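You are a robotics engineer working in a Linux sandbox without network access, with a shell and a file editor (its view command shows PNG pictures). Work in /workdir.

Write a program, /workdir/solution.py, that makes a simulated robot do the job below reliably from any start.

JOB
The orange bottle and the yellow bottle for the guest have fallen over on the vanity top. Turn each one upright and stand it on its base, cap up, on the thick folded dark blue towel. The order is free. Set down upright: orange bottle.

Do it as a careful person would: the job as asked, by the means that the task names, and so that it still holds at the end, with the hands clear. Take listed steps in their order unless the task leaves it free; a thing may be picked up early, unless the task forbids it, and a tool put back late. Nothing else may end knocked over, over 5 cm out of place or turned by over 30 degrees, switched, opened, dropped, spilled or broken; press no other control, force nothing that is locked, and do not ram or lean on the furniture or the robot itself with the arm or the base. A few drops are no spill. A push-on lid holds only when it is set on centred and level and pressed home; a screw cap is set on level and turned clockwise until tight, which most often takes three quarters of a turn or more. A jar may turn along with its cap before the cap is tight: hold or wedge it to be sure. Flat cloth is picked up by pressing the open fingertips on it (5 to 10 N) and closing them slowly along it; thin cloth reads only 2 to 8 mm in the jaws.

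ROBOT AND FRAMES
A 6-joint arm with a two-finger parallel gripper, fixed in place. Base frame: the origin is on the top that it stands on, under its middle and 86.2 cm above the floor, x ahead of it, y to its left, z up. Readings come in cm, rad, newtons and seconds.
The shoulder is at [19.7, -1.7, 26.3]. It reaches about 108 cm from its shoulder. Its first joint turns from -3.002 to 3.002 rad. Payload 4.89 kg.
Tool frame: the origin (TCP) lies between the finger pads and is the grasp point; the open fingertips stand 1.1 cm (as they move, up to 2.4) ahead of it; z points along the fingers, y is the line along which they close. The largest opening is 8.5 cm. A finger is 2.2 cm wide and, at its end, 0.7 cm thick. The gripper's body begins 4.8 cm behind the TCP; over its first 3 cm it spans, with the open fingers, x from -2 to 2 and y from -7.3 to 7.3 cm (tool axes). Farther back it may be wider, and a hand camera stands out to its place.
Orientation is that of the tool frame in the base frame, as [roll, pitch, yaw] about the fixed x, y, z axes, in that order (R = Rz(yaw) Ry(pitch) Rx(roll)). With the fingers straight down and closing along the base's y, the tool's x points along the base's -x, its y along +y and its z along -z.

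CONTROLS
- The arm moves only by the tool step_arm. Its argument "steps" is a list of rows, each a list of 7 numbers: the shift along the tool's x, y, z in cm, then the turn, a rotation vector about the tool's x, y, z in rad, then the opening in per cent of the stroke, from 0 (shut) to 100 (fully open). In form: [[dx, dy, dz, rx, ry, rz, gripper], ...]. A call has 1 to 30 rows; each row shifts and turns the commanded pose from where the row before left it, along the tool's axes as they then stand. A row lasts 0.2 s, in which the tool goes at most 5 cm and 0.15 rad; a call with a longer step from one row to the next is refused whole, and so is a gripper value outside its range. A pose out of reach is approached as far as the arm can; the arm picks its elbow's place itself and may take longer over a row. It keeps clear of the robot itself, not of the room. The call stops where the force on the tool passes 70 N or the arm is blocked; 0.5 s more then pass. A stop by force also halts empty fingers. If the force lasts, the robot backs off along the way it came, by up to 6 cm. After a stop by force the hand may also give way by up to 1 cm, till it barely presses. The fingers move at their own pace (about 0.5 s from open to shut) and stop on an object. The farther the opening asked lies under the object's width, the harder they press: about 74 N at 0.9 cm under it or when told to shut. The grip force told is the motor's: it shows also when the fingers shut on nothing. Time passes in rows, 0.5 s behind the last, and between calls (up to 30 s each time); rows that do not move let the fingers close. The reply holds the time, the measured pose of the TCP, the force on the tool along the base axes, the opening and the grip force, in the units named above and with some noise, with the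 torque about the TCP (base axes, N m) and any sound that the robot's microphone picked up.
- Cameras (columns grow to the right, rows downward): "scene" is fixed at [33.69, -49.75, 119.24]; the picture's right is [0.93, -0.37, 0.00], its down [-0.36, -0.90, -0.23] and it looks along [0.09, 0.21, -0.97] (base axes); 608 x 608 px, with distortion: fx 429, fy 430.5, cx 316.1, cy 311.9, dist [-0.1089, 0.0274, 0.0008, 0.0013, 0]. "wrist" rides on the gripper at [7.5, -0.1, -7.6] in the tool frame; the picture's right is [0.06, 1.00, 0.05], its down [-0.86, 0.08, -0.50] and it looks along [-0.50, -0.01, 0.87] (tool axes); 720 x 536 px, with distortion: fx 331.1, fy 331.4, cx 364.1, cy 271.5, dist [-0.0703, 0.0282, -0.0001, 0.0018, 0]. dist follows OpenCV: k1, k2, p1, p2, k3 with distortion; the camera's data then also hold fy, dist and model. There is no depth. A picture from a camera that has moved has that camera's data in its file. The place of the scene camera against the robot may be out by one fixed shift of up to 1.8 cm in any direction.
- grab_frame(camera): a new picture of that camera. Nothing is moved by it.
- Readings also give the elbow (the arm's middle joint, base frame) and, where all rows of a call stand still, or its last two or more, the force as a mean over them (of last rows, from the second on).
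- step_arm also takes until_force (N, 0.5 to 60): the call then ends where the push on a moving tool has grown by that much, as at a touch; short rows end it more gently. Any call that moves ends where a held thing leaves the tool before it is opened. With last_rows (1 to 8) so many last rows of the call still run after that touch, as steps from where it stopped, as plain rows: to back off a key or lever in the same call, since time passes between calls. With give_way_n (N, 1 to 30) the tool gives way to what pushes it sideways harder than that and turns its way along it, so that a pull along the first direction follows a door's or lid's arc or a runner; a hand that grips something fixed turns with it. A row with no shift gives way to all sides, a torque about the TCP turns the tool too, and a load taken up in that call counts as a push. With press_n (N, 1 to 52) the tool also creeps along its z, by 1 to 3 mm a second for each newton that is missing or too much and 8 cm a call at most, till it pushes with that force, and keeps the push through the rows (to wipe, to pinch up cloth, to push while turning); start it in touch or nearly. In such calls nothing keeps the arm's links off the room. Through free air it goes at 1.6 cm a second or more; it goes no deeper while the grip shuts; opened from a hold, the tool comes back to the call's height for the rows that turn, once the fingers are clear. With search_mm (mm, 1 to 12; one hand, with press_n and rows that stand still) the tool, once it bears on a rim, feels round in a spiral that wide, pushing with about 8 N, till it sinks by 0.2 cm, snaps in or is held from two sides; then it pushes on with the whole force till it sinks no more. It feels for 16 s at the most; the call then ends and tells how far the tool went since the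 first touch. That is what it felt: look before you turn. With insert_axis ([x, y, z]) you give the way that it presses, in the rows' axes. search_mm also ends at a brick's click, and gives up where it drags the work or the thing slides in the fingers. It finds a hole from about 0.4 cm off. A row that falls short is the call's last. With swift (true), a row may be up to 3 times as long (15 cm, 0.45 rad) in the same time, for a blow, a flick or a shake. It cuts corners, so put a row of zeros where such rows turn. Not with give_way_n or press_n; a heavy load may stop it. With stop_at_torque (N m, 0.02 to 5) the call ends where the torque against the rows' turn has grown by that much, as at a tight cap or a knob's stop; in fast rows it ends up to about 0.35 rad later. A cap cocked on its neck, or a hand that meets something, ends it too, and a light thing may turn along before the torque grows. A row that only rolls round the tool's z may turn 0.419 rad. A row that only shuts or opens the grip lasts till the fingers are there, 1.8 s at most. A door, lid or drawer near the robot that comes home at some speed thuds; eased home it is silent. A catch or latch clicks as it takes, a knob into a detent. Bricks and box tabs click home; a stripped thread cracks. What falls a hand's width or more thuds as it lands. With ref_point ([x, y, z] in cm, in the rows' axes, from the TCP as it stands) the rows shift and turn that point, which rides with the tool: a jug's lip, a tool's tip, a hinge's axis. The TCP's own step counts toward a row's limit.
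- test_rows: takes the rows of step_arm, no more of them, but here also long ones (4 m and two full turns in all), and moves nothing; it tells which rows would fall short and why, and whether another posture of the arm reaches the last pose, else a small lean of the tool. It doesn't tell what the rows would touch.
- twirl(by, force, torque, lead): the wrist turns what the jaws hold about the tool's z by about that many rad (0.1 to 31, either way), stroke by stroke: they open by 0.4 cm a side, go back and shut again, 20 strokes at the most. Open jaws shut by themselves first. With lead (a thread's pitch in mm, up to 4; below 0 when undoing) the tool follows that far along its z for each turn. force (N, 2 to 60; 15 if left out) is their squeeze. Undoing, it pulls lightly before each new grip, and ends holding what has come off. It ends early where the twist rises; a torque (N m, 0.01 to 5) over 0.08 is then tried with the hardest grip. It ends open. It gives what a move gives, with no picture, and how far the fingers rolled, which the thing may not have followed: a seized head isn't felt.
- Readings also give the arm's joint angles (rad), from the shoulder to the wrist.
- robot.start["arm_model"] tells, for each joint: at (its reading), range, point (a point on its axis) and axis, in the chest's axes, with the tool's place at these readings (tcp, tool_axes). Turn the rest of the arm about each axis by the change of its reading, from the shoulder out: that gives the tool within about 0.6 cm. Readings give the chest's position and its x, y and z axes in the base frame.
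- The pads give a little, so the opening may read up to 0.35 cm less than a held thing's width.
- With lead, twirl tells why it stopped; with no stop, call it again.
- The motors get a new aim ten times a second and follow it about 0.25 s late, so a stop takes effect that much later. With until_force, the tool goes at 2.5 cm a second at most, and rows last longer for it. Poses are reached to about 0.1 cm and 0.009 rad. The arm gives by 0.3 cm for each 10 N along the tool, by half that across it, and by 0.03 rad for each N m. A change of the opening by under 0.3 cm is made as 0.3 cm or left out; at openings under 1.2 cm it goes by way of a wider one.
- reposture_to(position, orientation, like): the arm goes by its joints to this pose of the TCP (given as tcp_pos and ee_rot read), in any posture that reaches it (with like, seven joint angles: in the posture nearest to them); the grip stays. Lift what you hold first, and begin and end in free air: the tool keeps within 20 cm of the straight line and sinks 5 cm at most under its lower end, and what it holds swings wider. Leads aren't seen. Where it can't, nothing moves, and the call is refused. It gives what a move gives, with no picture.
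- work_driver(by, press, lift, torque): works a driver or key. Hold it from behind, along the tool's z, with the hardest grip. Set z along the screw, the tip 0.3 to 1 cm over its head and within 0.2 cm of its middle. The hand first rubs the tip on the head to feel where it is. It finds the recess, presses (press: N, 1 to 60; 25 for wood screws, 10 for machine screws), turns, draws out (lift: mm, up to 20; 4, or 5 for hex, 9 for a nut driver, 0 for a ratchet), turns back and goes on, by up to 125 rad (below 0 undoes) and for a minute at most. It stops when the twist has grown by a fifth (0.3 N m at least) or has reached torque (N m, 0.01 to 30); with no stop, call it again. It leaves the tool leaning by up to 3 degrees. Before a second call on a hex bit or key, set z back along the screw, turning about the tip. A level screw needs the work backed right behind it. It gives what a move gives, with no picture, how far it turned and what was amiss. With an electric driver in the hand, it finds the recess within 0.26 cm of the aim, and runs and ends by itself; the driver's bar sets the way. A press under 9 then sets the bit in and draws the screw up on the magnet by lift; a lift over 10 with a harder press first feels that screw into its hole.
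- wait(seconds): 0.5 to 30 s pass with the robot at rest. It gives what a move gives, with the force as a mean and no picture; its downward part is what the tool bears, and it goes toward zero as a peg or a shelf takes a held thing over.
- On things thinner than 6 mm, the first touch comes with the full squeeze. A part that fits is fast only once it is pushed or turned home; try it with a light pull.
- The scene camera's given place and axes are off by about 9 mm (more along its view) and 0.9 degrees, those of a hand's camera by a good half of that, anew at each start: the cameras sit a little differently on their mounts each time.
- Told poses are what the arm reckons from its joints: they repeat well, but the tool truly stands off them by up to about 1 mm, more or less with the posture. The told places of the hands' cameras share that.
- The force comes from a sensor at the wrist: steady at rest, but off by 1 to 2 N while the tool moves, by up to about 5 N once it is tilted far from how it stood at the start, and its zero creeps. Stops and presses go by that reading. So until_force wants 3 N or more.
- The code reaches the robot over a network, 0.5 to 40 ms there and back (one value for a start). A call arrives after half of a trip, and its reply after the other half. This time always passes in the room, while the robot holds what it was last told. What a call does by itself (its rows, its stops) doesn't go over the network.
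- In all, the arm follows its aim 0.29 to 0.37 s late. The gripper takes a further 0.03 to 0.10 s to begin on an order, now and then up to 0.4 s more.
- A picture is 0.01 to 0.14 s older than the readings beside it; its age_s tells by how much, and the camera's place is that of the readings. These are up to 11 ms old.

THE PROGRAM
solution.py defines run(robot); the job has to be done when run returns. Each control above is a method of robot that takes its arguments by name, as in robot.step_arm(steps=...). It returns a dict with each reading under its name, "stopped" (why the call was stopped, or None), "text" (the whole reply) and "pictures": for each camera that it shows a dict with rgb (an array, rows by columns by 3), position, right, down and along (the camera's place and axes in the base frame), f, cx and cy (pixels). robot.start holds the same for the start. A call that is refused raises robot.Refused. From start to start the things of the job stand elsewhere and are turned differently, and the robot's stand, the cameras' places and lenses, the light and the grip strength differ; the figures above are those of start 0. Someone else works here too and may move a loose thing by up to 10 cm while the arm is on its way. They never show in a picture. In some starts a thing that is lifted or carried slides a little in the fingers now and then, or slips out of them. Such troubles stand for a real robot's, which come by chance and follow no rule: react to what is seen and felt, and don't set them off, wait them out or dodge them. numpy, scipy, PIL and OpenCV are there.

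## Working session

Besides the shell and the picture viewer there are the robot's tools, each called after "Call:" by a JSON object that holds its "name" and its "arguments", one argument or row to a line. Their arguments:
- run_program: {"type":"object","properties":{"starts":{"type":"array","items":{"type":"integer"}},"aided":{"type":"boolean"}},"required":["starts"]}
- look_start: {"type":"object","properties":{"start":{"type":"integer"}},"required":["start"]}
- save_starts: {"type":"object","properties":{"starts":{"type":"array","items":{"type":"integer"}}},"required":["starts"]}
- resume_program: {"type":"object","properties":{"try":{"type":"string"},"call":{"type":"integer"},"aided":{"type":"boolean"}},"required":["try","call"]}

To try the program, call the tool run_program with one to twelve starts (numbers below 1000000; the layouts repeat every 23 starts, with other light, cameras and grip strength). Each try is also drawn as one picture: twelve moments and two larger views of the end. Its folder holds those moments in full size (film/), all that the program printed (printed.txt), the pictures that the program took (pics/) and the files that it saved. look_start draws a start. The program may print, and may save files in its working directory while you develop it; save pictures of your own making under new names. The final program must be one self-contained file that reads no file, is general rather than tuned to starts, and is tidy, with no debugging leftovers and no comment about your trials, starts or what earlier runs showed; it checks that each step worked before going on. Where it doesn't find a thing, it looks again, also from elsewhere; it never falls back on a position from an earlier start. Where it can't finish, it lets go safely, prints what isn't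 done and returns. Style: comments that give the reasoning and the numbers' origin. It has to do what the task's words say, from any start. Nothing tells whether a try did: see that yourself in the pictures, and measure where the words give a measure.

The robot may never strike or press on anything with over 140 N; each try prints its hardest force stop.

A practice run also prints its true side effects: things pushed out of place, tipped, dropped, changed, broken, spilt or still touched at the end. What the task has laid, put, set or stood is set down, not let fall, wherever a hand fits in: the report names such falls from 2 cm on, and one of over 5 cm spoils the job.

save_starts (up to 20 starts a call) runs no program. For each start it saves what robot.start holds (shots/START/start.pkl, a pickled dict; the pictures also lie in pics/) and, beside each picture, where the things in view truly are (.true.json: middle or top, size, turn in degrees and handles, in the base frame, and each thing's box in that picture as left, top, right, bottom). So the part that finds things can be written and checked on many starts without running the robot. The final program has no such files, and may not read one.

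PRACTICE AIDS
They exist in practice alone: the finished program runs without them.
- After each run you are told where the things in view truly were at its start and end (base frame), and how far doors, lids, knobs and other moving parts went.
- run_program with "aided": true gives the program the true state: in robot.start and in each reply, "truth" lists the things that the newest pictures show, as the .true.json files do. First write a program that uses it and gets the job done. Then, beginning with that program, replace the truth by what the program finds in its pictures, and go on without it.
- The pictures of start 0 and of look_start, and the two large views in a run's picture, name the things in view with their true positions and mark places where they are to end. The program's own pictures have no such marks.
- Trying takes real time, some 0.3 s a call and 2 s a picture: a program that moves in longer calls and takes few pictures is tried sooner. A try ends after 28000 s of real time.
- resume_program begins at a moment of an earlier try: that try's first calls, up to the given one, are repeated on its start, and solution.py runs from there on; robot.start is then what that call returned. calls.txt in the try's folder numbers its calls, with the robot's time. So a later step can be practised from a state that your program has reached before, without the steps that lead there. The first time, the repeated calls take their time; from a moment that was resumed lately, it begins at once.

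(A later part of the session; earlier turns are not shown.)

```bash
cd /workdir && wc -l src/*.py && cat src/a_geo.py src/b_view.py
```

```text
  163 src/a_geo.py
  254 src/b_view.py
  327 src/c_bottle.py
  240 src/d_room.py
  274 src/e_plan.py
   93 src/f_arm.py
  450 src/g_job.py
 1801 total
"""Stand the orange and the yellow bottle upright on the folded dark blue towel.

The hand camera surveys the vanity top. The survey pictures calibrate that
camera, give a height map of whatever stands about, and show the towel and the
bottles, whose outlines are fitted with a shape model. Each bottle, lying or
standing, is then gripped, turned upright, pressed into the soft towel to make
itself a seat, and let go. Every step is checked by grip, force or picture, and
a bottle that has moved, slipped or leans is looked for and taken again.

Lengths are in cm, angles in rad, forces in N; places are in the base frame.
"""
import contextlib
import copy
import itertools
from dataclasses import dataclass

import cv2
import numpy as np
from scipy import ndimage
from scipy.interpolate import PchipInterpolator
from scipy.optimize import least_squares
from scipy.spatial import cKDTree
from scipy.spatial.distance import cdist
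from scipy.spatial.transform import Rotation

UP = np.array([0.0, 0.0, 1.0])
DEG = np.pi / 180
OPEN = 8.5  # the gripper's largest opening


# ---------------------------------------------------------------- geometry

def unit(v):
    v = np.asarray(v, float)
    return v / np.maximum(np.linalg.norm(v, axis=-1, keepdims=True), 1e-12)


def level(v):
    """The horizontal part of a vector."""
    return np.asarray(v, float) * [1, 1, 0]


def heading(angle):
    return np.stack([np.cos(angle), np.sin(angle), np.zeros_like(angle)], axis=-1)


def turn(rotvec):
    return Rotation.from_rotvec(np.array(rotvec, float)).as_matrix()


def turn_vector(matrix):
    return Rotation.from_matrix(np.array(matrix)).as_rotvec()


def turn_between(a, b):
    """The smallest rotation vector that takes direction a to direction b."""
    axis = np.cross(a, b)
    return unit(axis) * np.arctan2(np.linalg.norm(axis), a @ b)


def axes_from(z, x_hint):
    z = unit(z)
    x = unit(x_hint - z * (z @ x_hint))
    return np.column_stack([x, np.cross(z, x), z])


def grid_of(*ranges):
    return np.stack(np.meshgrid(*ranges, indexing="ij"), axis=-1).astype(float)


class Pose:
    """A place p and axes R (as columns), or an array of such."""

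    def __init__(self, p, R):
        shape = np.broadcast_shapes(np.shape(p)[:-1], np.shape(R)[:-2])
        self.p = np.broadcast_to(np.asarray(p, float), shape + (3,))
        self.R = np.broadcast_to(np.asarray(R, float), shape + (3, 3))

    @staticmethod
    def join(poses):
        return Pose(np.concatenate([pose.p.reshape(-1, 3) for pose in poses]),
                    np.concatenate([pose.R.reshape(-1, 3, 3) for pose in poses]))

    def __len__(self):
        return len(self.p)

    def __getitem__(self, k):
        return Pose(self.p[k], self.R[k])

    def __matmul__(self, other):
        return Pose(self.p + (self.R @ other.p[..., None])[..., 0], self.R @ other.R)

    def inverse(self):
        back = np.swapaxes(self.R, -1, -2)
        return Pose(-(back @ self.p[..., None])[..., 0], back)

    def apply(self, points):
        return points @ np.swapaxes(self.R, -1, -2) + (self.p if self.p.ndim == 1 else self.p[:, None])

    def shifted(self, by):
        return Pose(self.p + by, self.R)

    def backed(self, by):
        return self.shifted(-by * self.R[..., 2])

    def off(self, other):
        """Distance and angle to another pose."""
        return np.linalg.norm(other.p - self.p), np.linalg.norm(turn_vector(self.R.T @ other.R))


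# -------------------------------------------------------------- kinematics

# Link sizes as robot.start["arm_model"] gives them.
HUB = np.array([6.0, 0.0, 26.3])  # where the first two joint axes cross
UPPER_ARM, FOREARM, WRIST_SIDE, WRIST_LINK, TOOL_LENGTH = 42.5, 39.2, 13.4, 10.0, 24.2
# The six moving joints' ranges from the same model, less a margin. The fifth
# is kept positive, so that the wrist never passes through its singular pose.
JOINT_LOW = np.array([-2.94, -1.63, 0.12, -1.12, 0.15, -3.03])
JOINT_HIGH = np.array([2.94, 1.93, 2.83, 4.73, 2.94, 3.03])


def joints_for(poses, spare=0.0):
    """Joint angles (elbow up) for each tool pose; NaN where a joint has not that much of its range to spare."""
    p, R = poses.p.reshape(-1, 3), poses.R.reshape(-1, 3, 3)
    x, y, z = R[:, :, 0], R[:, :, 1], R[:, :, 2]
    wrist = p - TOOL_LENGTH * z - HUB
    with np.errstate(invalid="ignore"):
        q1 = np.arctan2(wrist[:, 1], wrist[:, 0]) - np.arcsin(WRIST_SIDE / np.hypot(wrist[:, 0], wrist[:, 1]))
        out = np.column_stack([np.cos(q1), np.sin(q1), 0 * q1])
        side = np.cross(UP, out)
        link = unit(np.cross(z, side))
        reach = ((wrist - WRIST_LINK * link) * out).sum(1)
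        rise = wrist[:, 2] - WRIST_LINK * link[:, 2]
        bend = (reach ** 2 + rise ** 2 - UPPER_ARM ** 2 - FOREARM ** 2) / (2 * UPPER_ARM * FOREARM)
        q3 = np.arccos(np.minimum(bend, 1))
        q2 = np.arctan2(reach, rise) - np.arctan2(FOREARM * np.sin(q3), UPPER_ARM + FOREARM * np.cos(q3))
        q4 = q2 + q3 + np.arctan2(link[:, 2], (link * out).sum(1))
        q4 = (q4 + 1.33) % (2 * np.pi) - 1.33  # wrapped in the gap of that joint's range
        q5 = np.arccos((z * side).sum(1))
        q6 = np.arctan2((link * y).sum(1), -(link * x).sum(1))
        q = np.column_stack([q1, q2, q3, q4, q5, q6])
        q[~((q > JOINT_LOW + spare) & (q < JOINT_HIGH - spare)).all(1)] = np.nan
    return q


def skeleton(q):
    """For rows of joint angles: the arm's side axis, elbow, forearm end, wrist and tool axes."""
    q1, q2, q3, q4, q5, q6 = (q[:, k, None] for k in range(6))
    out = np.cos(q1) * [1, 0, 0] + np.sin(q1) * [0, 1, 0]
    side = np.cross(UP, out)
    elbow = HUB + UPPER_ARM * (np.sin(q2) * out + np.cos(q2) * UP)
    cuff = elbow + FOREARM * (np.sin(q2 + q3) * out + np.cos(q2 + q3) * UP)
    link = np.cos(q4 - q2 - q3) * out + np.sin(q4 - q2 - q3) * UP
    wrist = cuff + WRIST_SIDE * side + WRIST_LINK * link
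    z = np.sin(q5) * np.cross(side, link) + np.cos(q5) * side
    x = -np.cos(q6) * link - np.sin(q6) * np.cross(z, link)
    return side, elbow, cuff, wrist, np.stack([x, np.cross(z, x), z], axis=2)


def poses_at(q):
    _, _, _, wrist, R = skeleton(q)
    return Pose(wrist + TOOL_LENGTH * R[:, :, 2], R)


# ---------------------------------------------------------------- pictures

def finger_tip(width):
    """How far the fingertips stand ahead of the TCP: they swing from 2.4 (shut) to 1.1 (open)."""
    return 2.4 - 1.3 * (width / OPEN) ** 2


def finger_boxes(width):
    """Corners (low, high) of boxes round the +y finger in the tool frame, at an opening."""
    inner, tip = width / 2, finger_tip(width)
    return [((-1.1, inner, tip - 3.8), (1.1, inner + 0.9, tip)),
            ((-1.4, inner, tip - 5.9), (1.4, inner + 2.6, tip - 3.6)),
            ((-2.0, 0.0, -8.0), (2.0, 6.3 + width / 8.5, -4.8))]


class View:
    """A picture freed of lens distortion, with its camera's pose and colour maps."""

    def __init__(self, picture, tool=None, width=None):
        rgb = np.ascontiguousarray(picture["rgb"], np.uint8)
        lens = np.array([[picture["f"], 0, picture["cx"]],
                         [0, picture.get("fy", picture["f"]), picture["cy"]], [0, 0, 1]], float)
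        border = 20  # straightening the barrel distortion pushes the rim outward
        self.K = lens + [[0, 0, border], [0, 0, border], [0, 0, 0]]
        self.size = (rgb.shape[1] + 2 * border, rgb.shape[0] + 2 * border)
        dist = np.asarray(picture.get("dist", np.zeros(5)), float)
        mx, my = cv2.initUndistortRectifyMap(lens, dist, None, self.K, self.size, cv2.CV_32FC1)
        self.rgb = cv2.remap(rgb, mx, my, cv2.INTER_CUBIC, borderMode=cv2.BORDER_REPLICATE)
        self.framed = ((mx > 2) & (my > 2) & (mx < rgb.shape[1] - 3) & (my < rgb.shape[0] - 3)).astype(np.uint8)
        clear = self.framed.copy()
        self.told = Pose(picture["position"], axes_from(picture["along"], np.asarray(picture["right"], float)))
        self.pose = self.told
        self.tool, self.width = tool, width
        if tool is not None:
            self._blank_fingers(clear)
        self.clear = clear > 0  # pixels that show the room
        self._maps = {}

    def _blank_fingers(self, clear):
        """The fingers are the dark, grey pixels near where the fingers must be."""
        near = np.zeros_like(clear)
        for (low, high), sign in itertools.product(finger_boxes(self.width), (1, -1)):
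            corners = np.array(list(itertools.product(*zip(np.subtract(low, 0.7), np.add(high, 0.7)))))
            uv, depth = self.project(self.tool.apply(corners * [1, sign, 1]))
            cv2.fillConvexPoly(near, cv2.convexHull(uv[depth > 0.3].astype(np.int32)), 1)
        smooth = cv2.blur(self.rgb, (3, 3)).astype(int)
        grey = (np.ptp(smooth, axis=2) < 0.3 * smooth.max(2) + 8) & (smooth.max(2) < 110)
        fingers = cv2.morphologyEx(near * grey, cv2.MORPH_OPEN, np.ones((7, 7), np.uint8))  # not cords or shadows
        fingers = cv2.morphologyEx(fingers, cv2.MORPH_CLOSE, np.ones((31, 31), np.uint8))  # with the pads' light edges
        clear[cv2.dilate(fingers, np.ones((7, 7), np.uint8)) > 0] = 0

    def without(self, bottles):
        """This view, less what these bottles hide."""
        view = copy.copy(self)
        for bottle in bottles:
            view.clear = view.clear & (bottle.silhouette(self, 0.4) == 0)
        return view

    def project(self, points):
        local = (points - self.pose.p) @ self.pose.R
        depth = local[..., 2]
        return local[..., :2] / np.maximum(depth, 0.3)[..., None] * self.K[[0, 1], [0, 1]] + self.K[:2, 2], depth

    def local_rays(self, uv):
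        flat = (np.asarray(uv, float) - self.K[:2, 2]) / self.K[[0, 1], [0, 1]]
        return np.concatenate([flat, np.ones_like(flat[..., :1])], axis=-1)

    def rays_into_jaws(self):
        """Pixels strewn over the picture's middle, and points along their rays in the tool frame.

        Points behind a finger are put far away.
        """
        uv = grid_of(np.arange(-250, 250, 18) + self.K[0, 2], np.arange(0, self.size[1], 18)).reshape(-1, 2)
        uv += np.random.default_rng(0).uniform(0, 18, uv.shape)
        uv = uv[self.sample(self.framed, uv) > 0.99]
        rays = (self.tool.inverse() @ self.pose).apply(unit(self.local_rays(uv))[:, None] * np.geomspace(2, 20, 48)[:, None])
        mirrored = np.where([False, True, False], np.abs(rays), rays)
        for low, high in finger_boxes(self.width):
            within = ((mirrored > np.subtract(low, [0.2, 0, 0.2])) & (mirrored < np.add(high, 0.2))).all(-1)
            rays[within.cumsum(1) > 0] = 99
        return uv, rays

    def at_height(self, uv, z):
        """Where the rays through these pixels meet the level z."""
        rays = self.local_rays(uv) @ self.pose.R.T
        return self.pose.p + rays * ((z - self.pose.p[2]) / np.minimum(rays[..., 2], -1e-3))[..., None]

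    def sample(self, image, uv):
        """The image at these pixels, interpolated; zero outside the picture."""
        return ndimage.map_coordinates(image, [uv[..., 1], uv[..., 0]], order=1, output=np.float32)

    def shows(self, uv, depth):
        shown = self.sample(self.clear.view(np.uint8), uv) > 0.99
        if self.tool is not None and depth.size and depth.min() < 10:
            # The fingers hide neither what is on the camera's side of them nor the middle of their gap.
            x, y, z = np.moveaxis((self.tool.inverse() @ self.pose).apply(self.local_rays(uv) * depth[..., None]), -1, 0)
            shown |= ((x > 2) | ((np.abs(y) < 1.2) & (z > -4))) & (depth < 10) & (self.sample(self.framed, uv) > 0.99)
        return shown & (depth > 1.5)

    def balanced(self):
        """The picture with the colour cast taken out; the white top comes to about 1."""
        if "balanced" not in self._maps:
            rgb = cv2.GaussianBlur(self.rgb.astype(np.float32), (0, 0), 0.8)
            some = rgb[::4, ::4][self.clear[::4, ::4]]
            some = some[(np.ptp(some, axis=1) < 0.3 * some.max(1)) & (some.max(1) < 250)]
            white = np.full(3, 160.0)
            if len(some) > 100:
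                white = np.median(some[some.min(1) >= np.percentile(some.min(1), 75)], axis=0)
            self._maps["balanced"] = (rgb / np.maximum(white, 20)).astype(np.float32)
        return self._maps["balanced"]

    def colour(self, name):
        """Mask of the pixels that have one of HUES."""
        if name not in self._maps:
            hue, saturation, value = cv2.split(cv2.cvtColor(self.balanced(), cv2.COLOR_RGB2HSV))
            low, high = HUES[name]
            chroma = saturation * value * ((hue > low) & (hue < high) & (saturation > PALE))
            # A blurred edge lies where the colour has fallen to half, whatever is behind it.
            mask = (chroma > 0.045) & (chroma > 0.5 * cv2.dilate(chroma, np.ones((5, 5), np.uint8)))
            mask = cv2.morphologyEx(mask.astype(np.uint8), cv2.MORPH_OPEN, np.ones((3, 3), np.uint8))
            count, patches = cv2.connectedComponents(mask)
            vivid = np.bincount(patches[(saturation > VIVID) & (chroma > 0.09) & (mask > 0)], minlength=count)
            self._maps[name] = (vivid > 0.1 * np.bincount(patches.ravel()))[patches].astype(np.uint8)
        return self._maps[name]

    def blueness(self):
        """The saturation of blue pixels, zero for all others."""
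        hue, saturation, value = cv2.split(cv2.cvtColor(self.balanced(), cv2.COLOR_RGB2HSV))
        return saturation * ((hue > 205) & (hue < 240) & (value > 0.1))

    def whiteness(self):
        """Mask of the pixels that may be the bare top, lit or in shade."""
        _, saturation, value = cv2.split(cv2.cvtColor(self.balanced(), cv2.COLOR_RGB2HSV))
        return cv2.erode(((saturation < 0.2) & (value > 0.4)).astype(np.uint8), np.ones((3, 3), np.uint8))


# As measured in balanced pictures: the bottles' hues (degrees) and their least
# saturation, face on and at their rims, which mirror the white top.
HUES = {"orange": (8, 37), "yellow": (40, 66)}
VIVID, PALE = 0.55, 0.25


def calibrate(views):
    """The small pose by which the hand camera sits off its told place.

    Rays to one feature from two survey poses meet only if the camera's seat is
    right, and the hand is turned differently for each picture.
    """
    sift, matcher = cv2.SIFT_create(1200, contrastThreshold=0.015), cv2.BFMatcher()
    found = []
    for view in views:
        inner = cv2.erode(view.clear.astype(np.uint8), np.ones((15, 15), np.uint8))
        found.append(sift.detectAndCompute(cv2.cvtColor(view.rgb, cv2.COLOR_RGB2GRAY), inner))

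    def miss(seat, a, b, rays_a, rays_b):
        pose_a, pose_b = a.told @ seat, b.told @ seat
        base = unit(pose_b.p - pose_a.p)
        ra, rb = rays_a @ pose_a.R.T, rays_b @ pose_b.R.T
        na, nb = np.cross(base, ra), np.cross(base, rb)
        return a.K[0, 0] * (na * rb).sum(1) / np.sqrt((na ** 2).sum(1) + (nb ** 2).sum(1) + 1e-9)  # pixels

    def seat_of(x):
        return Pose(x[:3], turn(x[3:]))

    pairs = []
    for i, j in itertools.combinations(range(len(views)), 2):
        (keys_a, marks_a), (keys_b, marks_b) = found[i], found[j]
        if len(keys_a) < 10 or len(keys_b) < 10:
            continue
        good = [m for m, n in matcher.knnMatch(marks_a, marks_b, k=2) if m.distance < 0.75 * n.distance]
        if len(good) >= 10:
            rays_a = unit(views[i].local_rays([keys_a[m.queryIdx].pt for m in good]))
            rays_b = unit(views[j].local_rays([keys_b[m.trainIdx].pt for m in good]))
            sane = np.abs(miss(seat_of(np.zeros(6)), views[i], views[j], rays_a, rays_b)) < 12
            pairs.append((views[i], views[j], rays_a[sane], rays_b[sane]))
    spread = np.array([0.4] * 3 + [0.5 * DEG] * 3)  # the told error of the camera's place and axes
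    x = np.zeros(6)
    for softness in (2.0, 0.4):
        x = least_squares(lambda y: np.concatenate([miss(seat_of(y), *pair) for pair in pairs] + [0.3 * y / spread]),
                          x, x_scale=spread, loss="cauchy", f_scale=softness).x
    return seat_of(x)


def height_image(view, others):
    """Height at every second pixel (NaN if unsure), by sweeping level planes through neighbouring views."""
    half = np.array([[0.5, 0, -0.25], [0, 0.5, -0.25], [0, 0, 1]])
    size = (view.size[0] // 2, view.size[1] // 2)

    def small(v):
        rgb = cv2.resize(v.rgb, size, interpolation=cv2.INTER_AREA).astype(np.float32)
        # Mostly the blue channel: it also parts yellow and orange from white.
        grey = rgb @ np.float32([0.2, 0.3, 0.5])
        return grey - grey.mean(), cv2.erode(cv2.resize(v.clear.astype(np.uint8), size), np.ones((9, 9), np.uint8))

    def mean(image):
        return cv2.blur(image, (7, 7))

    def plane_to_image(v, z):
        return half @ v.K @ v.pose.R.T @ np.column_stack([[1, 0, 0], [0, 1, 0], z * UP - v.pose.p])

    heights = np.arange(-4.0, 32.0, 0.75)
    own, own_clear = small(view)
    own_mean = mean(own)
    own_var = mean(own * own) - own_mean ** 2
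    smalls = [small(other) for other in others]
    score = np.zeros((len(heights),) + own.shape, np.float32)
    for k, z in enumerate(heights):
        back = np.linalg.inv(plane_to_image(view, z))
        total, count = np.zeros_like(own), np.zeros_like(own)
        for other, (image, clear) in zip(others, smalls):
            warp = plane_to_image(other, z) @ back
            moved = cv2.warpPerspective(image, warp, size, flags=cv2.INTER_LINEAR | cv2.WARP_INVERSE_MAP)
            seen = cv2.warpPerspective(clear, warp, size, flags=cv2.INTER_NEAREST | cv2.WARP_INVERSE_MAP)
            moved_mean = mean(moved)
            spread = np.sqrt((own_var + 1) * (np.maximum(mean(moved * moved) - moved_mean ** 2, 0) + 1))
            total += seen * np.maximum((mean(own * moved) - own_mean * moved_mean) / spread, 0)
            count += seen
        score[k] = total / np.maximum(count, 2)  # one neighbour alone is no proof
    best = score.argmax(0)
    peak = score.max(0)
    rival = np.where(np.abs(np.arange(len(heights))[:, None, None] - best) > 4, score, 0).max(0)
    sure = (own_clear > 0) & (peak > 0.7) & (peak - rival > 0.12) & (best > 0) & (best < len(heights) - 1)
    # True surfaces give connected patches of like height; false matches give specks.
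    patches = np.where(sure, best, -9).astype(np.int16)
    cv2.filterSpeckles(patches, -9, 25, 1)
    v, u = np.nonzero(patches >= 0)
    k = best[v, u]
    below, at, above = score[k - 1, v, u], score[k, v, u], score[k + 1, v, u]
    z = np.full(own.shape, np.nan)
    z[v, u] = heights[k] + 0.75 * (above - below) / (2 * (2 * at - above - below) + 1e-6)
    return z


def surface_points(views):
    """Points on the things in view, kept where other views agree rather than see through them."""
    images = []
    for view in views:
        others = sorted((v for v in views if v is not view), key=lambda v: np.linalg.norm(v.pose.p - view.pose.p))
        images.append(height_image(view, others[:4]))
    kept = []
    for view, image in zip(views, images):
        v, u = np.nonzero(np.isfinite(image))
        points = view.at_height(np.column_stack([u, v]) * 2 + 0.5, image[v, u])
        votes = np.zeros(len(points))
        for other, other_image in zip(views, images):
            if other is not view:
                uv = (other.project(points)[0] - 0.5) / 2
                z = ndimage.map_coordinates(other_image, [uv[:, 1], uv[:, 0]], order=0, cval=np.nan)
                votes += np.abs(z - points[:, 2]) < 1.0
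                votes -= 0.7 * (z < points[:, 2] - 4)
        kept.append(points[votes >= 1])
    return np.concatenate(kept)
```

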